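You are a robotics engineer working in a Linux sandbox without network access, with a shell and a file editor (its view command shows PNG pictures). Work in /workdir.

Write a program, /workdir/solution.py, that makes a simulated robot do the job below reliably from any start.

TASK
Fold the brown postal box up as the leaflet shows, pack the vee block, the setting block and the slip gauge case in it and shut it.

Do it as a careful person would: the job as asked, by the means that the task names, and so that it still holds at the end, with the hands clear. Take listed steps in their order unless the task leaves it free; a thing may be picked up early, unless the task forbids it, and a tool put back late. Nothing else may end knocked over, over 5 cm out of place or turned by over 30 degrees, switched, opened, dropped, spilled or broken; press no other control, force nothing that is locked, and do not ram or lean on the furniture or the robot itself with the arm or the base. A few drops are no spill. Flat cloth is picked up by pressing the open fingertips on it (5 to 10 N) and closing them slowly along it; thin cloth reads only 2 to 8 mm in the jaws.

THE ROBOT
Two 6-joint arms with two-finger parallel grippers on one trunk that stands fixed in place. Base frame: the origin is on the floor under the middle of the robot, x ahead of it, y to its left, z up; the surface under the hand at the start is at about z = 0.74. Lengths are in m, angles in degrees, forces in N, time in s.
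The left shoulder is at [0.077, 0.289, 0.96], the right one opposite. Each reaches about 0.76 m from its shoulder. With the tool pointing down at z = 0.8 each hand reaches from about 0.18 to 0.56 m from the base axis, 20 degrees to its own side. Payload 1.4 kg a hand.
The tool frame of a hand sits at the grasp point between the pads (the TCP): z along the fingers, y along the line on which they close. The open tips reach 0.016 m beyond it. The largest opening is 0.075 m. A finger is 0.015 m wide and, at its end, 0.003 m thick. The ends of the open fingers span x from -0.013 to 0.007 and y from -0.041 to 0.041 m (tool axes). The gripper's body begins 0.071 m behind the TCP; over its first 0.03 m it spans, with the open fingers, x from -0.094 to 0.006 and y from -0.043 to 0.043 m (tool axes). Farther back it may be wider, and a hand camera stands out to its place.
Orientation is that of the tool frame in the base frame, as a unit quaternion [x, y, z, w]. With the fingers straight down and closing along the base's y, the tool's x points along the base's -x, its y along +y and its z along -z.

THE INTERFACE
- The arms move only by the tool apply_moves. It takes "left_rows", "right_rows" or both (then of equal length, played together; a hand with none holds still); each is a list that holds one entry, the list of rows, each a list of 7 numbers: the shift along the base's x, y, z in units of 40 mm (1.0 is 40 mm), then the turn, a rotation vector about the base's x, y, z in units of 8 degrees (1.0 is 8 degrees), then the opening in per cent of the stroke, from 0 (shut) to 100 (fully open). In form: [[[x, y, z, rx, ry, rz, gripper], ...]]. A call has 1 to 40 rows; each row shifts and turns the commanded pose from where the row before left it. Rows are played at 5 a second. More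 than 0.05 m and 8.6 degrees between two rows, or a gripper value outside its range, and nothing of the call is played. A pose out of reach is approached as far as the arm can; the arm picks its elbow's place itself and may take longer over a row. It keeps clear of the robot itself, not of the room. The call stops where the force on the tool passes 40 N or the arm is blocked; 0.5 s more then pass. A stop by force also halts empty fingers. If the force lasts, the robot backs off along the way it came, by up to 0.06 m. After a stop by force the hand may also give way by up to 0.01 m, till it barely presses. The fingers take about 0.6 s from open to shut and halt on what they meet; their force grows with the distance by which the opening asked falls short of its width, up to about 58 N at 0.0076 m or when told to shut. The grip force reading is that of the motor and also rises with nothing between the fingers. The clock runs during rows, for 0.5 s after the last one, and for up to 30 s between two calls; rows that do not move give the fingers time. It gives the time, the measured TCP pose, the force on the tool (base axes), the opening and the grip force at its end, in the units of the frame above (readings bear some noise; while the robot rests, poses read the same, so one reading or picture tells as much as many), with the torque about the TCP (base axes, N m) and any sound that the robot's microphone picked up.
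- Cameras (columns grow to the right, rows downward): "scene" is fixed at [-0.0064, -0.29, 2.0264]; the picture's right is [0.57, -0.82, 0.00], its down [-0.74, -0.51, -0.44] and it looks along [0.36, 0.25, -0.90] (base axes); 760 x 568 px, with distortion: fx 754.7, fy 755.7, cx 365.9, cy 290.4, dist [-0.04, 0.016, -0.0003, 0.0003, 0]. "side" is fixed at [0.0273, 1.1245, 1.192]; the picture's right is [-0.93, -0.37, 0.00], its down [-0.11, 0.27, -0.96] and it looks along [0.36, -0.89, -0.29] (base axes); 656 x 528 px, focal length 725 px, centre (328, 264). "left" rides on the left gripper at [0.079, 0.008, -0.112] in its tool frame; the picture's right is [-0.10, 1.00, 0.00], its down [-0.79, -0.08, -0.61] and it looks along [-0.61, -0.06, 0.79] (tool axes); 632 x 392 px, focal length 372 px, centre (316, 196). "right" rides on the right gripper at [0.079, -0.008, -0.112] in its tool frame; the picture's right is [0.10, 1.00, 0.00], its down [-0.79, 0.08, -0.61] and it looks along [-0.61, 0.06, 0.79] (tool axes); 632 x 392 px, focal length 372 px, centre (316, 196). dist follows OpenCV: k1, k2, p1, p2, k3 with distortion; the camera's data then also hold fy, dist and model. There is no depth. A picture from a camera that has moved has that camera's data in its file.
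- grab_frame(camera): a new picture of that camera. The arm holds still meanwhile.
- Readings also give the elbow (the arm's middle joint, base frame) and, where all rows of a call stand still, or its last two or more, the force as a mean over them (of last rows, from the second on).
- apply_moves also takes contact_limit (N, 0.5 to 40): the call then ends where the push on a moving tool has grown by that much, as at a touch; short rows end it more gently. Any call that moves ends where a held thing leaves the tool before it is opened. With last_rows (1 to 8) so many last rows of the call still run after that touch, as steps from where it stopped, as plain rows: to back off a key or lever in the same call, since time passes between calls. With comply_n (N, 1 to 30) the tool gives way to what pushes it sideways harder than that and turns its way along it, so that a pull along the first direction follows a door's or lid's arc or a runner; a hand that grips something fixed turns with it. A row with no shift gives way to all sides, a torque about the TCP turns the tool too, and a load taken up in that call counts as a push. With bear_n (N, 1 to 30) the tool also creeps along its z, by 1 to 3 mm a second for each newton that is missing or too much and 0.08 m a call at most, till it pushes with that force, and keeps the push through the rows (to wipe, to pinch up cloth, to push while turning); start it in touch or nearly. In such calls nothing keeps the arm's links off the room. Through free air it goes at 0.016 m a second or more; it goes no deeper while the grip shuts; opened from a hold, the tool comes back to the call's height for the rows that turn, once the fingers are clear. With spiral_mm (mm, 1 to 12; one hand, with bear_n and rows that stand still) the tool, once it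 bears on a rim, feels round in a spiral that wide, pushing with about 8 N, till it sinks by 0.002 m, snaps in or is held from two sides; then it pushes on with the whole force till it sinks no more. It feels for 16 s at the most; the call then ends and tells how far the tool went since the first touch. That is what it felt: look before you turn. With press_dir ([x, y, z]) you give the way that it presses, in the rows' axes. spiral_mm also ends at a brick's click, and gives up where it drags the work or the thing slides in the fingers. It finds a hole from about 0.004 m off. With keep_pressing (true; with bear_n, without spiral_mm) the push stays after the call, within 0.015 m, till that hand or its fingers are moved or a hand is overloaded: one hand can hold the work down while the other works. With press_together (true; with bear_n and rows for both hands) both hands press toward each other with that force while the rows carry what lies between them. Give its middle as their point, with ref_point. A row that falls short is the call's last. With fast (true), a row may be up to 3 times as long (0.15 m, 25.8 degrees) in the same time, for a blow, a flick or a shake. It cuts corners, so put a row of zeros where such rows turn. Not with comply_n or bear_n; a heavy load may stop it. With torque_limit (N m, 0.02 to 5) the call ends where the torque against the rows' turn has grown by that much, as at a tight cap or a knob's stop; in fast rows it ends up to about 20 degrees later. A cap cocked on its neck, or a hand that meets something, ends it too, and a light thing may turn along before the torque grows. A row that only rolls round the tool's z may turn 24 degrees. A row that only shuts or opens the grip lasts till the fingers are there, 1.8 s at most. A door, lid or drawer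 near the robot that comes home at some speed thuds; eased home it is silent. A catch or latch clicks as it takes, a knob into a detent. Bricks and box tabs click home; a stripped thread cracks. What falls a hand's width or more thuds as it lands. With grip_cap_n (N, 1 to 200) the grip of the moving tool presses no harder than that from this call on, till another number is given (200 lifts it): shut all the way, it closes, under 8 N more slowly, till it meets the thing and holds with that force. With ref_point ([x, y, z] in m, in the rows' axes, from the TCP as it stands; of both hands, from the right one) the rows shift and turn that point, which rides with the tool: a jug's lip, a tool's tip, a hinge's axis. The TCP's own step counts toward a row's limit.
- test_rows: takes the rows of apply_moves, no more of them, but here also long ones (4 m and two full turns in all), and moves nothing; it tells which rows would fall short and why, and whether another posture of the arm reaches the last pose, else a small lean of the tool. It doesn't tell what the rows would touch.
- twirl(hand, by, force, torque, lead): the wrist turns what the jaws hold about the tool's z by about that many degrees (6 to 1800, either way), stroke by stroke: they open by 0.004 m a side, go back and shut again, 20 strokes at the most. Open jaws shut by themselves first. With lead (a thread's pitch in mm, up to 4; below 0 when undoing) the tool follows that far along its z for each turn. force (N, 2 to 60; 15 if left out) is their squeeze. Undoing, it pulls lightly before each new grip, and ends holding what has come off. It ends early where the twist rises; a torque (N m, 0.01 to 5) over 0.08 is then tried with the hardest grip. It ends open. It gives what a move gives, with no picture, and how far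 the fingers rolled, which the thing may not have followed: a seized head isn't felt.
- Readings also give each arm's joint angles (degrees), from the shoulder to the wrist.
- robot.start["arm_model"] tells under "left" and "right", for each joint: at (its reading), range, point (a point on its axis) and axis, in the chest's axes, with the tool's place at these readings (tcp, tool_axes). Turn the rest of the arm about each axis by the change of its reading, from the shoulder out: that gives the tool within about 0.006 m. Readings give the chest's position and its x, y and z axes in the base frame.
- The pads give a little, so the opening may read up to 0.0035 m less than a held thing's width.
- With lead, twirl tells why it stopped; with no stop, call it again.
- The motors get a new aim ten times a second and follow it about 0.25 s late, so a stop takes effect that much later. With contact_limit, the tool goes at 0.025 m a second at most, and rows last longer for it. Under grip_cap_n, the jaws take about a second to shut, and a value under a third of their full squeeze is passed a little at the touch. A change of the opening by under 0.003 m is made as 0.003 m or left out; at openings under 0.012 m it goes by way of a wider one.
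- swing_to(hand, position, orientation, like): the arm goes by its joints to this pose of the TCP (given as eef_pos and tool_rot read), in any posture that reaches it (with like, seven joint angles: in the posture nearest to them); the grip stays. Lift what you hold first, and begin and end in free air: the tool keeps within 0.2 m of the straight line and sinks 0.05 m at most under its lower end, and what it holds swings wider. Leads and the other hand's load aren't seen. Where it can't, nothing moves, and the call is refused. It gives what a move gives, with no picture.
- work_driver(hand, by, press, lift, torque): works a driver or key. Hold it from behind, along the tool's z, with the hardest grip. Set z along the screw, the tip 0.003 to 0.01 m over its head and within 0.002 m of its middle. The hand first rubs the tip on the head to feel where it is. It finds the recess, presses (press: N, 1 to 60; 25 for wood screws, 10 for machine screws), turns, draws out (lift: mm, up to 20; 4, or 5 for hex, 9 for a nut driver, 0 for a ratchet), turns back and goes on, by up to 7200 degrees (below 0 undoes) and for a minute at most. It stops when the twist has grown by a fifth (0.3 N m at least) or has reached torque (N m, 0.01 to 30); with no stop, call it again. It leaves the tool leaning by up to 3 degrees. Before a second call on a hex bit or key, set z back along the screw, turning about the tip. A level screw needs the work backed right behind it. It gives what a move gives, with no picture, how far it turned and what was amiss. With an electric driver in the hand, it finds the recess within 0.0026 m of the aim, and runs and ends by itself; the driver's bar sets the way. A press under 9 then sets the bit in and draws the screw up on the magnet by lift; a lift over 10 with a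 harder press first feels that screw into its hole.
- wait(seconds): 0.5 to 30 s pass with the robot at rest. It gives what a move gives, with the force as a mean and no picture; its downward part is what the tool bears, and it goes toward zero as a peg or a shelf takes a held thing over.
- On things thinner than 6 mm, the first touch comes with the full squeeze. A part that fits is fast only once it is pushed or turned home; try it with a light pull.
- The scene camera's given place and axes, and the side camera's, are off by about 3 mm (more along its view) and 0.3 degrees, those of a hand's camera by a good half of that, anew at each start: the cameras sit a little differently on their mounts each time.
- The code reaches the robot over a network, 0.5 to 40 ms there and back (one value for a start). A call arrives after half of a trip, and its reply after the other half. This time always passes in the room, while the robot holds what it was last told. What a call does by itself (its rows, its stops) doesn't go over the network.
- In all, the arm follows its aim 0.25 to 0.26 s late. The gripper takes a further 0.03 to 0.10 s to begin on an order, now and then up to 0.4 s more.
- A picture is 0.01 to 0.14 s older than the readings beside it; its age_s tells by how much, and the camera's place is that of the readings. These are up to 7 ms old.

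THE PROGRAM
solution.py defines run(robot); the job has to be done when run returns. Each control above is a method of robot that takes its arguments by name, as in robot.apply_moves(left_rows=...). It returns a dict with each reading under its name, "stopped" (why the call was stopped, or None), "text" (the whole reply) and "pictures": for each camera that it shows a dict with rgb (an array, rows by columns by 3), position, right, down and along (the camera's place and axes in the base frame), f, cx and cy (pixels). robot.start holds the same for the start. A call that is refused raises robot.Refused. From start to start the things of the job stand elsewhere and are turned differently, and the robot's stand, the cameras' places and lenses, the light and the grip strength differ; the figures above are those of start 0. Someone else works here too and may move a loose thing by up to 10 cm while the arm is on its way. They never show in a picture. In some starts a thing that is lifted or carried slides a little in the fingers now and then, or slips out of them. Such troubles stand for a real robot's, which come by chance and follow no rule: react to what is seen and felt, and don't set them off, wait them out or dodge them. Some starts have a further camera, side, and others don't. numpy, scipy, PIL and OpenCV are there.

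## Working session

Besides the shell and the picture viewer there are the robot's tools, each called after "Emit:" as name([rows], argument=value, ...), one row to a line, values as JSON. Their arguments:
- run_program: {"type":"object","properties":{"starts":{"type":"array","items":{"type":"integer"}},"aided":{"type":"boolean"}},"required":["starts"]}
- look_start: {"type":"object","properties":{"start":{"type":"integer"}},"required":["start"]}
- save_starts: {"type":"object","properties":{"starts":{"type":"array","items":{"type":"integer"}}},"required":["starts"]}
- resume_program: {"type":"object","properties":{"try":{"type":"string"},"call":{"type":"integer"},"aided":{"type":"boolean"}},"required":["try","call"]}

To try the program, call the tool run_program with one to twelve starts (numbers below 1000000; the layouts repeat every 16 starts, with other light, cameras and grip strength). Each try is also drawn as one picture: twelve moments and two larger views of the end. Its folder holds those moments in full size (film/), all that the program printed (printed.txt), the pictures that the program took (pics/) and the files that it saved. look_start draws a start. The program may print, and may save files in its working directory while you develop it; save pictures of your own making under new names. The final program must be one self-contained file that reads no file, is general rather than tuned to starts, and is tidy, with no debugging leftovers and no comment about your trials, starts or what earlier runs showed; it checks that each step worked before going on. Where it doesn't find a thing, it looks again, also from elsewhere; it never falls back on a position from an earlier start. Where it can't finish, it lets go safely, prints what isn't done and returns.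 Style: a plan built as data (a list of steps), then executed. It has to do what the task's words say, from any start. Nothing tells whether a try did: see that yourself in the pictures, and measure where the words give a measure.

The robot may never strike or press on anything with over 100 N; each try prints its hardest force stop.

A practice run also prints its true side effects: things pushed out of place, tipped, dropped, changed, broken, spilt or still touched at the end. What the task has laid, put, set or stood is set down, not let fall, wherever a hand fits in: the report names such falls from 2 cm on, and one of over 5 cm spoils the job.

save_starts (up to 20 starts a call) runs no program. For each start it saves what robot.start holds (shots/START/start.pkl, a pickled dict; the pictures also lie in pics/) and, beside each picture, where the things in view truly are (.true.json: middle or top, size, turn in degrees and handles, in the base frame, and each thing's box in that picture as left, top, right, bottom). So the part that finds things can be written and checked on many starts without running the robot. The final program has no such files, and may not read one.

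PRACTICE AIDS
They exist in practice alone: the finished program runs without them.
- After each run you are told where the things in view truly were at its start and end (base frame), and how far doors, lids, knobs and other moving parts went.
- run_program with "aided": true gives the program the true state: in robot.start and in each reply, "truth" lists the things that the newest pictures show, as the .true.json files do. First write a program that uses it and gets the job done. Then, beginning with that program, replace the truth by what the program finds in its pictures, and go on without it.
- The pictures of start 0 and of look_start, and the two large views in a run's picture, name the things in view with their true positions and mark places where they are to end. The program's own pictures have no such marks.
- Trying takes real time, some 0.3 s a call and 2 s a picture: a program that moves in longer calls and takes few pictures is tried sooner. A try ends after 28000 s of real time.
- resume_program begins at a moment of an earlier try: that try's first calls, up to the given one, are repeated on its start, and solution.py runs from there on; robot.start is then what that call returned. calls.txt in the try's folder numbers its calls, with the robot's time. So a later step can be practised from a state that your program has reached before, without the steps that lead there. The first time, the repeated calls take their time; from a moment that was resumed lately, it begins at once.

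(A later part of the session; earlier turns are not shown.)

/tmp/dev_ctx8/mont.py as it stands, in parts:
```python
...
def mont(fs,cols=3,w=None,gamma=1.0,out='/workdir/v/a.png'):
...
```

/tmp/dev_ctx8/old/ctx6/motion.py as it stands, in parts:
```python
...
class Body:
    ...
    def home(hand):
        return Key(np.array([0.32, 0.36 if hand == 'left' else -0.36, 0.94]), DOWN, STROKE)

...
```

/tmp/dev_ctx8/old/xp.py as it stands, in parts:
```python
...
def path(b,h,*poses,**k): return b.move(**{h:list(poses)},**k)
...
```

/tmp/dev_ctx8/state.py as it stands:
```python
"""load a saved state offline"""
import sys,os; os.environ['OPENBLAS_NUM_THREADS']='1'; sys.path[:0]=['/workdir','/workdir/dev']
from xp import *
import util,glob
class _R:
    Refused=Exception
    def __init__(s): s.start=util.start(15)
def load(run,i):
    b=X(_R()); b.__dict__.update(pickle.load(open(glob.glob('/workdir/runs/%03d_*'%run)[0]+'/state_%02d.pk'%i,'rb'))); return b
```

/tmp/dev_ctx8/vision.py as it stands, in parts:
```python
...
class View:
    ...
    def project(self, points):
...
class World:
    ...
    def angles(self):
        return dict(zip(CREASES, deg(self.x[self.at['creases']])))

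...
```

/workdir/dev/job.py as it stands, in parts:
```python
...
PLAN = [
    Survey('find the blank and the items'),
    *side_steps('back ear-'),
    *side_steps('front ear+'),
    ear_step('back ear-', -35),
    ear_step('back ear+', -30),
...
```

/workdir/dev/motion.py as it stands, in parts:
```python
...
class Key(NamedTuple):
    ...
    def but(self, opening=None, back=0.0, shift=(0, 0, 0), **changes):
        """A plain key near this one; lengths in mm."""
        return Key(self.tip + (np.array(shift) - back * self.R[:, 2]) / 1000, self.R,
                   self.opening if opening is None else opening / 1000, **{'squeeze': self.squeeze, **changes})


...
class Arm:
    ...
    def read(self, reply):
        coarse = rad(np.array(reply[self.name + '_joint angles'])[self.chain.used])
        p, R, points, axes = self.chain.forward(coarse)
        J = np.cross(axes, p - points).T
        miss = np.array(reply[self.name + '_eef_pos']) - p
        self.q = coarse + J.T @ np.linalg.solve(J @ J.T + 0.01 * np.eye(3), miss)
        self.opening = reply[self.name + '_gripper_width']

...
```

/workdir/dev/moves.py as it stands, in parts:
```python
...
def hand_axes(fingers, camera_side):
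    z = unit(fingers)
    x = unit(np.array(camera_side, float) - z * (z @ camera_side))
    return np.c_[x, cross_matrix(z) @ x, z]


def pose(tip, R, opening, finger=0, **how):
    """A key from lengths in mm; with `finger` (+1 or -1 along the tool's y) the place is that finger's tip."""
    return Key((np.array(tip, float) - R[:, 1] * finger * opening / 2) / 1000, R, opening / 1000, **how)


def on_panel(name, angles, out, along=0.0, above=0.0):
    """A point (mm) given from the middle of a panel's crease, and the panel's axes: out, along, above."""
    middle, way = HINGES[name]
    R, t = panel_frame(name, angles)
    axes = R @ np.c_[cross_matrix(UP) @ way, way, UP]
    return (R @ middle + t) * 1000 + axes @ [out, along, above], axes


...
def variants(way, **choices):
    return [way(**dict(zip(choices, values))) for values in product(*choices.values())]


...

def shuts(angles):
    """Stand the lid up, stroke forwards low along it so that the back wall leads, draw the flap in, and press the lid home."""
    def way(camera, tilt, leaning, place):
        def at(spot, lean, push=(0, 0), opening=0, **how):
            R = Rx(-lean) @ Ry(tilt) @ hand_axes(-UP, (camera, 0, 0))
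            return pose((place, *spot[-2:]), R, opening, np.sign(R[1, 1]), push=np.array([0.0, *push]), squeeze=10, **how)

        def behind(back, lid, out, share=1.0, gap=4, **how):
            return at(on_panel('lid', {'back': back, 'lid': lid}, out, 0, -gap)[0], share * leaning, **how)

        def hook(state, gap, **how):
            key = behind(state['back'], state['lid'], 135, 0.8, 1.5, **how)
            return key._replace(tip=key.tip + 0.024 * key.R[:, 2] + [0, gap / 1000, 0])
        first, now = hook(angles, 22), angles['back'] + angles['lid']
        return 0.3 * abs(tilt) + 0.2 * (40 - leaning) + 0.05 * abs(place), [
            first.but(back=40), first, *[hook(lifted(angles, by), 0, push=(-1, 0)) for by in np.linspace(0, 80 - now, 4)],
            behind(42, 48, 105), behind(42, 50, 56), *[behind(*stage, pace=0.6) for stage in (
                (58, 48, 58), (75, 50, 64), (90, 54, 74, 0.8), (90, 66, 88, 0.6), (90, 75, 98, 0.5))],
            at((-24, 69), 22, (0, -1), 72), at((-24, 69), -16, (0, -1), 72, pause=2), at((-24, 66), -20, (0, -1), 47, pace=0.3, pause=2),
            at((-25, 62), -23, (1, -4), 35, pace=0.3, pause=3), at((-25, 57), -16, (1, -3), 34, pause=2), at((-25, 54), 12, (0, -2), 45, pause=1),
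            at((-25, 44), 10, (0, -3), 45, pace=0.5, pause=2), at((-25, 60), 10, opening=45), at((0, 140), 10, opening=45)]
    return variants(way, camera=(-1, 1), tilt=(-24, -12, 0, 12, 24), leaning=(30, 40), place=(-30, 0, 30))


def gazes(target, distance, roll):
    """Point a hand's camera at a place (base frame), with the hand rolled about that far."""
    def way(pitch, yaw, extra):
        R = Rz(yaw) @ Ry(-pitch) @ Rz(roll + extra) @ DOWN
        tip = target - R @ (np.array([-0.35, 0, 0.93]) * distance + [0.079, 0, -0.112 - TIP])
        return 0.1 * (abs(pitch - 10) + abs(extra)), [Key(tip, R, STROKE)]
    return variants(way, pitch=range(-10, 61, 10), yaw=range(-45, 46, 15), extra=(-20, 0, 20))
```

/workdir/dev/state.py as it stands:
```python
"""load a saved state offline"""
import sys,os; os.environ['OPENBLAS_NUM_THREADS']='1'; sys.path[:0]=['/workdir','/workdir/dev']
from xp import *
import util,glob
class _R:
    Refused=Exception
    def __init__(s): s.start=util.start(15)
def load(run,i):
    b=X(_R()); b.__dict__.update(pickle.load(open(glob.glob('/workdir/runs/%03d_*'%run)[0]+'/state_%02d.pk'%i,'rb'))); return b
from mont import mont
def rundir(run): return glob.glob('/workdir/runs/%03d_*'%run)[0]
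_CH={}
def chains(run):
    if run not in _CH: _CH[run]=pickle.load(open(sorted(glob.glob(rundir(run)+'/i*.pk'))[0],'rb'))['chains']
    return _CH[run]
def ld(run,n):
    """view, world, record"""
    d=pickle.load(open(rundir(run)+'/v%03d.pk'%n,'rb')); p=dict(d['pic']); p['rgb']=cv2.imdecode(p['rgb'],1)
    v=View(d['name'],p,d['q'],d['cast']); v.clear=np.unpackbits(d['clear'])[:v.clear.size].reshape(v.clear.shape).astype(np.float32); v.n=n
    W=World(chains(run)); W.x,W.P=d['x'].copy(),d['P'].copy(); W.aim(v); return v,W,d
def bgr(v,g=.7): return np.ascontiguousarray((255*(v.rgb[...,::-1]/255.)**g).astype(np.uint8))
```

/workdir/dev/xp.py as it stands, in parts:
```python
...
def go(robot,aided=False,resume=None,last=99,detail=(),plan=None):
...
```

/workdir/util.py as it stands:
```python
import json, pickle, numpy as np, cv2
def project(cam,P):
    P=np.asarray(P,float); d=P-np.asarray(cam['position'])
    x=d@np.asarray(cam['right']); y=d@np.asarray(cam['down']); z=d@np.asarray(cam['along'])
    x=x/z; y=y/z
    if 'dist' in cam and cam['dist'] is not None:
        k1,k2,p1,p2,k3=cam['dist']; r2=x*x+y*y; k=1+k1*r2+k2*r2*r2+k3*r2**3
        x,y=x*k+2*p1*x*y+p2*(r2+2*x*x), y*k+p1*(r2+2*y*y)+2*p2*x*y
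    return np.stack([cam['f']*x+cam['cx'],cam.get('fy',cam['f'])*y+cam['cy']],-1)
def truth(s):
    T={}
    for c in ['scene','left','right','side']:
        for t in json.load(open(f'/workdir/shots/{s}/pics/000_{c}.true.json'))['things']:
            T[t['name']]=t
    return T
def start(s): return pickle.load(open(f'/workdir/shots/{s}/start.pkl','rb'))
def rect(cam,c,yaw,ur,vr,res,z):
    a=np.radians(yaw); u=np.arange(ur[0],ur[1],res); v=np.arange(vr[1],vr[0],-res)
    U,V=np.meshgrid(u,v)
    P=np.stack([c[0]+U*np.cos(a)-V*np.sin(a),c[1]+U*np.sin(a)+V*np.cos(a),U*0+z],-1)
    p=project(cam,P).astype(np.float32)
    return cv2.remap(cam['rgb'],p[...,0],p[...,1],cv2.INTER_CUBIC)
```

```bash
cd /workdir && for r in 063 064 065 066; do echo == $r; tail -n 22 runs/$r*/printed.txt | cut -c1-170; done 2>&1 | head -90
```

```text
== 063
start box(0,0,0)+0 t0 s-=91 be-=88 be+=86 fr=89 tp=89 in=90 bk=12 lid=21 fl=94 w-=100 w+=96
best shut left merit 109 chest
 low l d(-3,3,-2) F(1,-1,-1) g0 box(0,-1,0)-0 t0 s+=91 bk=39 lid=50
 s l d(1,5,-0) F(1,-2,-1) g0 box(0,-1,0)-0 t0 be+=87 bk=50 lid=54
 s l d(-1,6,-1) F(1,-2,-1) g0 box(0,-1,0)-0 t0 bk=66 lid=59
 s l d(-1,3,2) F(1,-1,-2) g0 box(0,-1,0)-0 t0 be-=89 be+=89 bk=84
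 s l d(-0,4,0) F(0,-1,-1) g0 box(0,-1,0)-0 t0 bk=91 lid=66
 s l d(-0,5,1) F(0,-1,-1) g0 box(0,-1,0)-0 t0 lid=76
 before l d(1,4,0) F(-1,-0,-1) g60 box(0,-1,0)-0 t0 
 drawn l d(-1,2,-4) F(-0,1,-0) g34 box(0,-1,0)-0 t0 bk=87 lid=84 fl=123
 in l d(0,5,6) F(-0,1,-4) g32 box(0,-1,0)-0 t0 lid=82
 level l d(-6,8,-6) F(0,-1,-1) g46 box(0,-1,0)-0 t0 bk=88 lid=88 fl=95
 down l d(-8,6,-3) F(0,-0,-3) g46 box(0,-1,0)-0 t0 lid=94
 10 l d(-10,4,-4) F(-0,-2,-10) g46 box(0,-1,0)-0 t0 bk=91 lid=92 fl=98
 top l d(-14,8,-7) F(-1,-2,-20) g46 box(0,-1,0)-0 t0 
 ease l d(-2,6,-0) F(0,-1,-1) g46 box(0,-1,0)-0 t0 fl=95
 60 l d(2,4,2) F(-0,-1,-1) g46 box(0,-1,0)-0 t0 bk=86 lid=83
 done box(0,-1,0)-0 t0 bk=52 lid=54
saved at t 1043.0
== 064
saved at t 914.8
best shut left merit 111 joints
 low l d(-2,4,-1) F(1,-1,-1) g0 box(0,-1,0)-0 t0 bk=39 lid=50
 s l d(1,5,-0) F(0,-2,-1) g0 box(0,-1,0)-0 t0 bk=50 lid=54
 s l d(0,6,-1) F(0,-2,-1) g0 box(0,-1,0)-0 t0 be+=88 bk=64 lid=59
 s l d(0,3,3) F(0,-1,-2) g0 box(0,-1,0)-0 t0 bk=83
 s l d(-0,4,1) F(0,-1,-1) g0 box(0,-1,0)-0 t0 be-=90 be+=90 bk=91 lid=62
 s l d(-1,5,1) F(0,-1,-1) g0 box(0,-1,0)-0 t0 lid=72
 before l d(0,-0,-2) F(-0,1,-0) g72 box(0,-1,0)-0 t0 lid=75
 47 l d(-1,3,2) F(-0,-0,-2) g52 box(0,-1,0)-0 t0 bk=87 fl=84
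 drawn l d(-2,1,-8) F(-0,1,-1) g36 box(0,-1,0)-0 t0 lid=87 fl=105
 in l d(-1,2,-2) F(-0,1,-2) g33 box(0,-1,0)-0 t0 fl=108
 level l d(-3,8,-3) F(0,-1,-2) g46 box(0,-1,0)-0 t0 fl=89
 down l d(-4,6,-4) F(-0,-0,-2) g46 box(0,-1,0)-0 t0 lid=96 fl=83
 10 l d(-6,5,-5) F(-1,-2,-9) g46 box(0,-1,0)-0 t0 
 top l d(-7,8,-6) F(-1,-1,-18) g46 box(0,-1,0)-0 t0 
 ease l d(-1,3,1) F(0,-0,-1) g46 box(0,-1,0)-0 t0 
 60 l d(2,1,3) F(-0,0,-1) g46 box(0,-1,0)-0 t0 
 done box(0,-1,0)-0 t0 
saved at t 950.3
{'lid': 95.9, 'flap': 83.4, 'back': 86.9}
{'lid': 95.9, 'flap': 83.4, 'back': 86.9}
== 065
start box(0,0,1)+0 t0 s-=53 s+=89 fe+=-30 be-=-7 be+=-38
best rake left merit 114 joints
 top l d(-18,-4,-3) F(-0,0,-15) g15 box(5,-0,0)+1 t0 s-=100
 open l d(-16,-4,0) F(0,0,-15) g59 box(5,-0,0)+1 t0 s-=67
 done box(8,1,1)+1 t0 
saved at t 220.4
== 066
start box(0,0,1)+0 t0 s-=53 s+=89 fe+=-30 be-=-7 be+=-38
best rake right merit 112 joints
 75 r d(0,-6,-6) F(-0,-1,-22) g62 box(1,1,0)-0 t0 s-=72
 95 r d(0,-6,-8) F(2,-1,-22) g55 box(1,1,0)-0 t0 s-=89
 125 r d(1,-3,-5) F(3,-0,-22) g36 box(1,1,0)-0 t0 s-=123
 150 r d(-2,-6,-5) F(3,-1,-23) g23 box(1,1,0)-0 t0 s-=144 fe-=-20 be-=-22
 top r d(-19,-10,-2) F(2,-1,-21) g17 box(1,1,0)-0 t0 s-=142 fe-=-16 be-=-19
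 open r d(-11,-7,-1) F(1,-1,-15) g60 box(6,2,0)+1 t0 s-=80 fe-=-10 be-=-8
 done box(10,2,1)+2 t0 
saved at t 217.8
```

```bash
cd /workdir
python3 - <<'E'
p='dev/moves.py'; s=open(p).read()
a=s.index("def shuts(angles):"); b=s.index("def gazes(")
s=s[:a]+'''def shuts(angles):
    """Stroke the lid over so that the back wall leads, draw the flap in with the other finger, and press the lid home."""
    back, lid = angles['back'], angles['lid']
    stages = [(85, 5, 120), (90, 15, 118), (90, 30, 115), (90, 45, 112, 0.8), (90, 58, 110, 0.6)] if lid < 30 else [
        (back + 8, lid + 2, 62), (75, max(lid, 56), 64), (88, 60, 76, 0.8), (90, 64, 92, 0.6)]

    def way(camera, tilt, leaning, place):
        def at(spot, lean, opening=0, push=(0, 0), **how):
            R = Rx(-lean) @ Ry(tilt) @ hand_axes(-UP, (camera, 0, 0))
            return pose((place, *spot[-2:]), R, opening, np.sign(R[1, 1]), push=np.array([0.0, *push]), squeeze=10, **how)

        def behind(back, lid, out, share=1.0, gap=4, **how):
            return at(on_panel('lid', {'back': back, 'lid': lid}, out, 0, -gap)[0], share * leaning, **how)

        def hook(back, gap, **how):
            key = behind(back, lid, 135, 0.8, 1.5, **how)
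            return key._replace(tip=key.tip + 0.024 * key.R[:, 2] + [0, gap / 1000, 0])
        first, *rise = [behind(back, lid, stages[0][2], gap=25)] if back + lid > 75 else [
            hook(back, 22), *[hook(angle, 0, push=(-1, 0)) for angle in np.linspace(back, 80 - lid, 4)]]
        return 0.3 * abs(tilt) + 0.2 * (40 - leaning) + 0.05 * abs(place), [
            first.but(back=40), first, *rise, *[behind(*stage, pace=0.6) for stage in stages], at((-28, 82), 14, 0, (-0.5, -1)),
            at((-28, 82), 12, 52, (-0.5, -1), pause=2), at((-28, 82), -8, 50, (-0.5, -1), pace=0.5, pause=1),
            at((-28, 82), -16, 40, (0, -1), pace=0.4), at((-28, 82), -24, 32, (0.5, -1), pace=0.4),
            at((-28, 82), -30, 27, (1, -1), pace=0.4, pause=2), at((-30, 55), -28, 27, (1, -2), pace=0.4, pause=2),
            at((-30, 54), -14, 32, (0, -2), pace=0.5), at((-30, 52), 12, 40, (0, -2), pause=1),
            at((-30, 43), 10, 40, (0, -3), pace=0.5, pause=2), at((-30, 60), 10, 40), at((0, 140), 10, 40)]
    return variants(way, camera=(-1, 1), tilt=(-24, -12, 0, 12, 24), leaning=(30, 40), place=(-30, 0, 30))


'''+s[b:]
open(p,'w').write(s)
E
cat > solution.py <<'E'
import sys; sys.path[:0]=['/workdir/dev','/workdir']
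from xp import *
def run(robot):
    P=list(PLAN); P[-1]=P[-1]._replace(tries=1)
    go(robot, aided=True, resume=('084_start15',27), detail=('shut',),plan=P)
E
```

```text
(no output)
```

Emit:
resume_program(try="084_start15", call=444, aided=true)

```text
start 15: the program ran to its end; ended at 996 s after 64 calls; force stops 0; side effects: none; picture: runs/086_start15/film.png
truly, at the start (base frame, m): brown postal box middle [0.428, 0.008, 0.741], turned -45.0 degrees; vee block middle [0.608, -0.138, 0.752], turned -61.0 degrees; brown postal box inside top [0.429, 0.009, 0.743], turned -45.0 degrees; setting block middle [0.703, -0.279, 0.75], turned 60.0 degrees; slip gauge case middle [0.664, -0.053, 0.751], turned 60.0 degrees; brown postal box left side middle [0.357, 0.08, 0.741], turned to 0.0 degrees (shut 90.0, open 0.0); brown postal box left front ear middle [0.292, 0.015, 0.741], turned to 0.0 degrees (shut 90.0, open 0.0); brown postal box inner wall middle [0.332, -0.087, 0.741], turned to -0.0 degrees (shut 90.0, open 0.0); brown postal box right front ear middle [0.434, -0.128, 0.741], turned to 0.0 degrees (shut 90.0, open 0.0); brown postal box left back ear middle [0.422, 0.143, 0.741], turned to 0.0 degrees (shut 90.0, open 0.0); brown postal box wall top middle [0.348, -0.071, 0.741], turned to -0.0 degrees (shut 90.0, open 0.0); brown postal box front wall middle [0.364, -0.056, 0.741], turned to -0.0 degrees (shut 90.0, open 0.0); brown postal box back wall middle [0.493, 0.072, 0.741], turned to -0.0 degrees (shut 90.0, open 0.0); brown postal box right side middle [0.499, -0.063, 0.741], turned to 0.0 degrees (shut 90.0, open 0.0); brown postal box left lid wing middle [0.491, 0.199, 0.741], turned to 0.0 degrees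 (shut 90.0, open 0.0); brown postal box lid middle [0.554, 0.132, 0.741], turned to -0.0 degrees (shut 90.0, open 0.0)
truly, at the end (base frame, m): brown postal box middle [0.4, 0.116, 0.741], turned -13.0 degrees; vee block middle [0.431, 0.086, 0.755], turned -103.0 degrees; brown postal box inside top [0.401, 0.118, 0.743], turned -13.0 degrees; setting block middle [0.36, 0.098, 0.753], turned -13.0 degrees; slip gauge case middle [0.412, 0.151, 0.754], turned -13.0 degrees; brown postal box left back ear middle [0.357, 0.196, 0.76], turned to 89.3 degrees (shut 90.0, open 0.0); brown postal box back wall middle [0.416, 0.187, 0.761], turned to 86.9 degrees (shut 90.0, open 0.0); brown postal box left lid wing middle [0.327, 0.138, 0.762], turned to 92.9 degrees (shut 90.0, open 0.0); brown postal box left side middle [0.321, 0.134, 0.761], turned to 89.9 degrees (shut 90.0, open 0.0); brown postal box lid middle [0.402, 0.123, 0.776], turned to 95.9 degrees (shut 90.0, open 0.0); brown postal box right back ear middle [0.474, 0.17, 0.76], turned to 89.2 degrees (shut 90.0, open 0.0); brown postal box right lid wing middle [0.476, 0.105, 0.762], turned to 93.2 degrees (shut 90.0, open 0.0); brown postal box wall top middle [0.385, 0.049, 0.779], turned to 90.8 degrees (shut 90.0, open 0.0); brown postal box right side middle [0.48, 0.098, 0.761], turned to 89.6 degrees (shut 90.0, open 0.0); brown postal box lid flap middle [0.387, 0.058, 0.758], turned to 83.4 degrees (shut 90.0, open 0.0); brown postal box inner wall middle [0.386, 0.053, 0.761], turned to 88.2 degrees (shut 90.0, open 0.0)
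truly, parts that move: brown postal box left side turns from 90 (shut) to 0 (open) degrees: 0 at the start, 0 to 90 on the way, 89.9 at the end; brown postal box left front ear turns from 90 (shut) to 0 (open) degrees: 0 at the start, 0 to 0 on the way, 0 at the end; brown postal box inner wall turns from 90 (shut) to 0 (open) degrees: -0 at the start, -0 to 88.2 on the way, 88.2 at the end; brown postal box right front ear turns from 90 (shut) to 0 (open) degrees: 0 at the start, 0 to 89.5 on the way, 89.5 at the end; brown postal box left back ear turns from 90 (shut) to 0 (open) degrees: 0 at the start, 0 to 90.1 on the way, 89.3 at the end; brown postal box wall top turns from 90 (shut) to 0 (open) degrees: -0 at the start, -0 to 90.8 on the way, 90.8 at the end; brown postal box front wall turns from 90 (shut) to 0 (open) degrees: -0 at the start, -0 to 89.2 on the way, 89.2 at the end; brown postal box back wall turns from 90 (shut) to 0 (open) degrees: -0 at the start, -0 to 90.7 on the way, 86.9 at the end
left: []
```

```bash
cd /workdir && cat $(ls -d runs/* | tail -1)/log.txt | cut -c1-200 | tail -n +7
```

```text
    lies at (4,37,0)
28 shut the lid  t=954.9 call=479 real=63
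  Fold.do.ways left room 18 merit 110 (joints) #7 (400,116,-13)
   (-3,245,110) l d(3,0,-2) F(0,0,1) g0 box(0,0,-0) tp=91 in=88 bk=34 fl=58 w-=94 w+=94
   (5,229,75) l d(-2,-2,-2) F(0,0,1) g0 box(0,0,-0) 
   (5,207,75) l d(-1,-5,2) F(0,0,-0) g0 box(0,0,-0) be+=84 bk=38
   (5,176,110) l d(-2,-5,-1) F(0,0,1) g0 box(0,0,-0) be+=86 bk=51 lid=3
   (5,138,136) l d(-2,-5,-1) F(0,0,1) g0 box(0,0,-0) be-=88 bk=64 lid=5
   (5,93,150) l d(-1,-3,-1) F(0,0,0) g0 box(0,0,-0) be+=89 bk=79 lid=7
   (0,79,159) l d(1,4,-2) F(0,-1,0) g0 box(0,0,-0) bk=82
   (0,45,155) l d(-1,4,-2) F(0,-1,-0) g0 box(0,0,-0) be-=90 bk=91 lid=12
   (0,17,141) l d(1,3,-0) F(0,-1,-0) g0 box(0,0,-0) lid=27
   (0,-5,122) l d(0,0,1) F(0,0,-0) g0 box(0,0,-0) lid=43
   (0,-20,101) l d(1,-2,1) F(0,0,-0) g0 box(0,0,-0) lid=56
   (0,-28,82) l d(0,-3,-3) F(0,1,1) g0 box(0,0,-0) lid=69
   (0,-53,87) l d(-1,3,-4) F(0,0,0) g52 box(0,0,-0) 
   (0,-53,79) l d(-1,-1,-3) F(0,0,0) g49 box(0,0,-0) 
   (0,-47,76) l d(-1,-4,-4) F(0,1,0) g40 box(0,0,-0) lid=71 fl=66
   (0,-43,75) l d(-1,-5,-3) F(0,1,-0) g31 box(0,0,-0) bk=84 lid=78 fl=74
   (0,-40,75) l d(-1,-7,-4) F(0,2,-0) g28 box(0,0,-0) fl=81
   (0,-42,49) l d(-1,-5,-2) F(0,2,-2) g27 box(0,0,-0) bk=86 lid=89 fl=88
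   (0,-46,50) l d(-1,0,-3) F(0,0,-1) g30 box(0,0,-0) 
   (0,-50,56) l d(-5,8,-5) F(0,-1,-1) g40 box(0,0,-0) 
   (0,-50,46) l d(-6,6,-7) F(0,0,-1) g40 box(0,0,-0) lid=96 fl=83
   (0,-50,63) l d(3,-1,2) F(0,0,-0) g40 box(0,0,-0) 
   (0,-20,143) l d(1,0,-1) F(0,0,1) g40 box(0,0,-0) 
    => i159 box(0,0,0) be-=89 be+=89 bk=87 lid=96 fl=83 peak 9
LEFT [] t=996 real=187
```

```bash
cd /workdir && cat > /tmp/t.py <<'E'
import sys; sys.path.insert(0,'/workdir/dev')
from state import *
ims=[]
for n in (155,156,157,159,160,161):
    v,W,d=ld(86,n); im=bgr(v)
    if v.name=='scene':
        c=v.project(W.box()[1]).astype(int); im=im[max(c[1]-98,0):c[1]+98,c[0]-158:c[0]+158]
    ims.append(im)
mont(ims,3,520)
E
python3 /tmp/t.py
```

```text
(no output)
```

View /workdir/v/a.png

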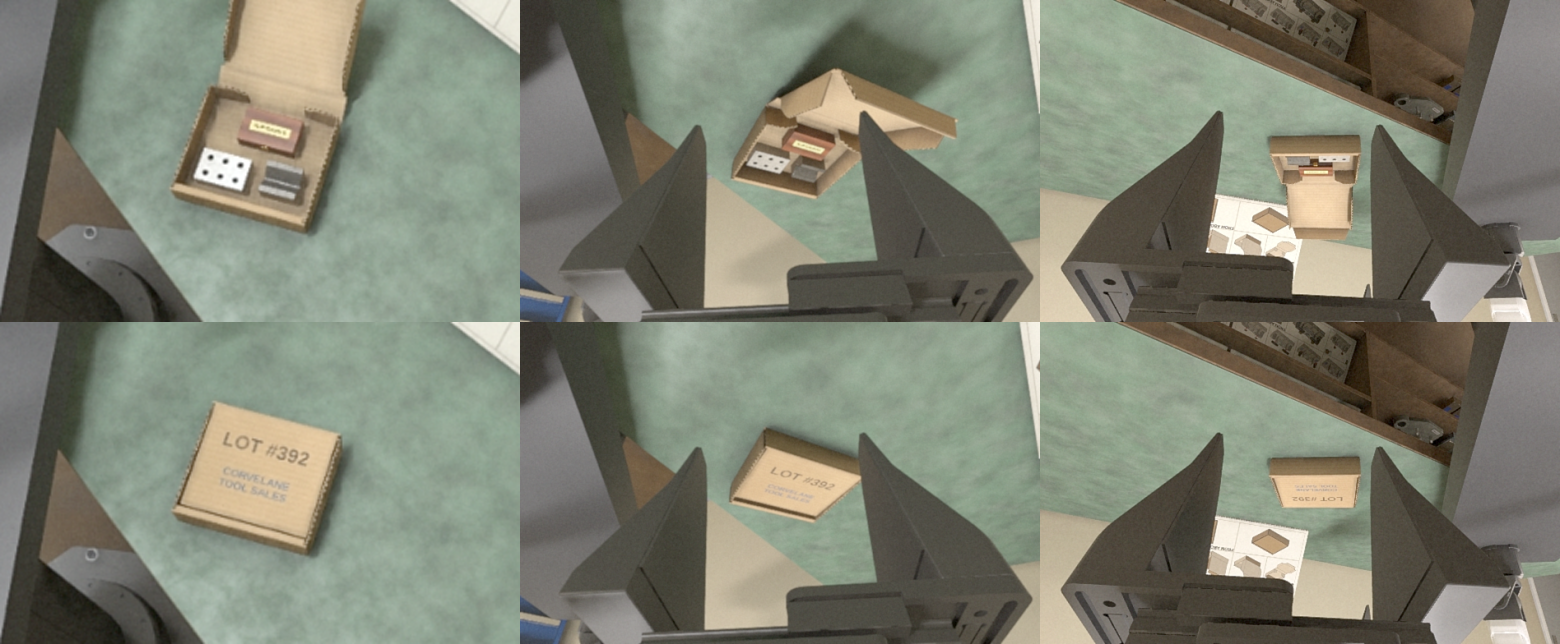

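```bash
cd /workdir && for n in 4 10 2; do echo "== $n"; grep -A14 -m1 'pack the slip' /tmp/mock/$n/log.txt | cut -c1-130; done; echo; grep -A12 -m1 'pack the vee' /tmp/mock/2/log.txt | cut -c1-130; echo == 6; head -14 /tmp/mock/6/log.txt | cut -c1-130; echo == 5;  grep -B12 -m1 'in the way' /tmp/mock/5/log.txt | cut -c1-130
```

```text
== 4
27 pack the slip gauge case  t=680.4 call=284 real=32
  set_aside.by_touch right slip gauge case room 22 merit 110 (joints) #233 (400,150,-14)
     (717,-23) -> (524,-140)
27 pack the slip gauge case  t=699.9 call=291 real=32
  set_aside.by_grip right slip gauge case room 33 merit 114 (joints) #14 (400,150,-14)
     (525,-138) -> (526,-139)
27 pack the slip gauge case  t=717.0 call=302 real=33
  set_aside.by_grip right slip gauge case room 25 merit 111 (joints) #12 (400,150,-14)
     (525,-140) -> (525,-140)
27 pack the slip gauge case  t=732.5 call=313 real=33
  set_aside.by_grip right slip gauge case room 54 merit 113 (table) #18 (400,150,-14)
     (527,-139) -> (527,-139)
27 pack the slip gauge case  t=747.6 call=324 real=33
  set_aside.by_grip right slip gauge case room 35 merit 113 (joints) #14 (400,150,-14)
     (526,-139) -> (526,-139)
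== 10
27 pack the slip gauge case  t=756.0 call=324 real=36
  set_aside.by_grip right slip gauge case room 26 merit 114 (joints) #16 (400,150,-14)
     (591,-139) -> (543,-123)
27 pack the slip gauge case  t=772.3 call=335 real=36
  set_aside.by_grip right slip gauge case room 30 merit 114 (joints) #14 (400,150,-14)
     (542,-123) -> (542,-123)
27 pack the slip gauge case  t=787.8 call=346 real=36
  set_aside.by_grip right slip gauge case room 30 merit 110 (joints) #14 (400,150,-14)
     (542,-123) -> (542,-123)
27 pack the slip gauge case  t=803.3 call=357 real=36
  set_aside.by_grip right slip gauge case room 49 merit 113 (edge) #18 (400,150,-14)
     (543,-123) -> (543,-123)
27 pack the slip gauge case  t=818.8 call=368 real=37
  set_aside.by_grip right slip gauge case room 30 merit 113 (joints) #14 (400,150,-14)
     (542,-123) -> (542,-123)
== 2

25 pack the vee block  t=684.8 call=280 real=36
  move_box.ways left room 30 merit 116 (joints) #14 (400,130,24)
  set_aside.by_touch right vee block room 26 merit 114 (joints) #205 (400,170,-14)
     (641,-194) -> (620,-252)
25 pack the vee block  t=711.6 call=292 real=37
  set_aside.by_touch right vee block room 32 merit 113 (joints) #205 (400,170,-14)
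     (620,-252) -> (620,-252)
25 pack the vee block  t=725.2 call=298 real=38
  set_aside.by_touch right vee block room 32 merit 113 (joints) #205 (400,170,-14)
     (620,-252) -> (620,-252)
25 pack the vee block  t=738.4 call=304 real=38
  set_aside.by_touch right vee block room 29 merit 113 (joints) #187 (400,170,-14)
     (620,-252) -> (620,-252)
== 6
0 find the blank and the items  t=0.0 call=0 real=0
1 lift the back ear-  t=4.4 call=4 real=1
  set_aside.by_grip right vee block room 26 merit 112 (joints) #20 (359,158,-47)
     (536,20) -> (624,-123)
  set_aside.by_touch left slip gauge case room -0 merit -0 (joints) #247 (359,158,-47)
  set_aside.by_touch left slip gauge case room -0 merit -0 (joints) #247 (359,158,-47)
  set_aside.by_touch left slip gauge case room -0 merit -0 (joints) #247 (359,158,-47)
  set_aside.by_touch left slip gauge case room -0 merit -0 (joints) #247 (359,158,-47)
  set_aside.by_touch left slip gauge case room -0 merit -0 (joints) #247 (359,158,-47)
  set_aside.by_touch left slip gauge case room -0 merit -0 (joints) #247 (359,158,-47)
  set_aside.by_touch left slip gauge case room -0 merit -0 (joints) #247 (359,158,-47)
lift the back ear-: the items stay in the way
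2 haul the side- up  t=23.9 call=15 real=4
  set_aside.by_touch left slip gauge case room -0 merit -0 (joints) #247 (359,158,-47)
== 5
  set_aside.by_grip right vee block room 19 merit 114 (joints) #43 (440,-50,-62)
     (574,-171) -> (574,-171)
  set_aside.by_grip right vee block room 19 merit 114 (joints) #43 (440,-50,-62)
     (574,-171) -> (574,-171)
  set_aside.by_grip right vee block room 19 merit 114 (joints) #43 (440,-50,-62)
     (574,-171) -> (574,-171)
  set_aside.by_grip right vee block room 19 merit 114 (joints) #43 (440,-50,-62)
     (574,-171) -> (574,-171)
  set_aside.by_grip right vee block room 19 merit 114 (joints) #43 (440,-50,-62)
     (574,-171) -> (574,-171)
  set_aside.by_grip right vee block room 19 merit 114 (joints) #43 (440,-50,-62)
     (574,-171) -> (574,-171)
turn the back ear+ in: the items stay in the way
```

```bash
cd /workdir && cat dev/maps.py; python3 dev/maps.py 2>&1 | tail -3
```

```text
import sys; sys.path[:0]=['/workdir','/workdir/dev']
from util import *; from motion import *
ims=[]; res=.003
ys=np.arange(.65,-.5,-res); xs=np.arange(1.0,0,-res); Y,Xx=np.meshgrid(ys,xs)
px=lambda p:(int((.65-p[1])/res),int((1-p[0])/res))
for s in range(16):
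    S=start(s); v=View('scene',S['pictures']['scene']); T=truth(s)
    m=v.project(np.stack([Xx,Y,Xx*0+.74],-1)).astype(np.float32)
    im=(255*(cv2.remap(v.rgb,m[...,0],m[...,1],cv2.INTER_LINEAR)/255.)**.65).astype(np.uint8)[...,::-1].copy()
    b=T['brown postal box']; R=Rz(b['yaw'])
    for n in NAMES: cv2.polylines(im,[np.array([px(R@p+b['centre']) for p in on_blank(PANELS[n][2])])],True,(0,255,255),1)
    for y in (.3,-.3): cv2.circle(im,px((.06,y)),int(.49/res),(255,0,0),1)
    cv2.putText(im,f"{s} yaw {b['yaw']:.0f}",(4,16),0,.6,(0,0,255),2); ims.append(im)
cv2.imwrite('v/a.png',np.vstack([np.hstack(ims[i:i+4]) for i in range(0,16,4)]))
```

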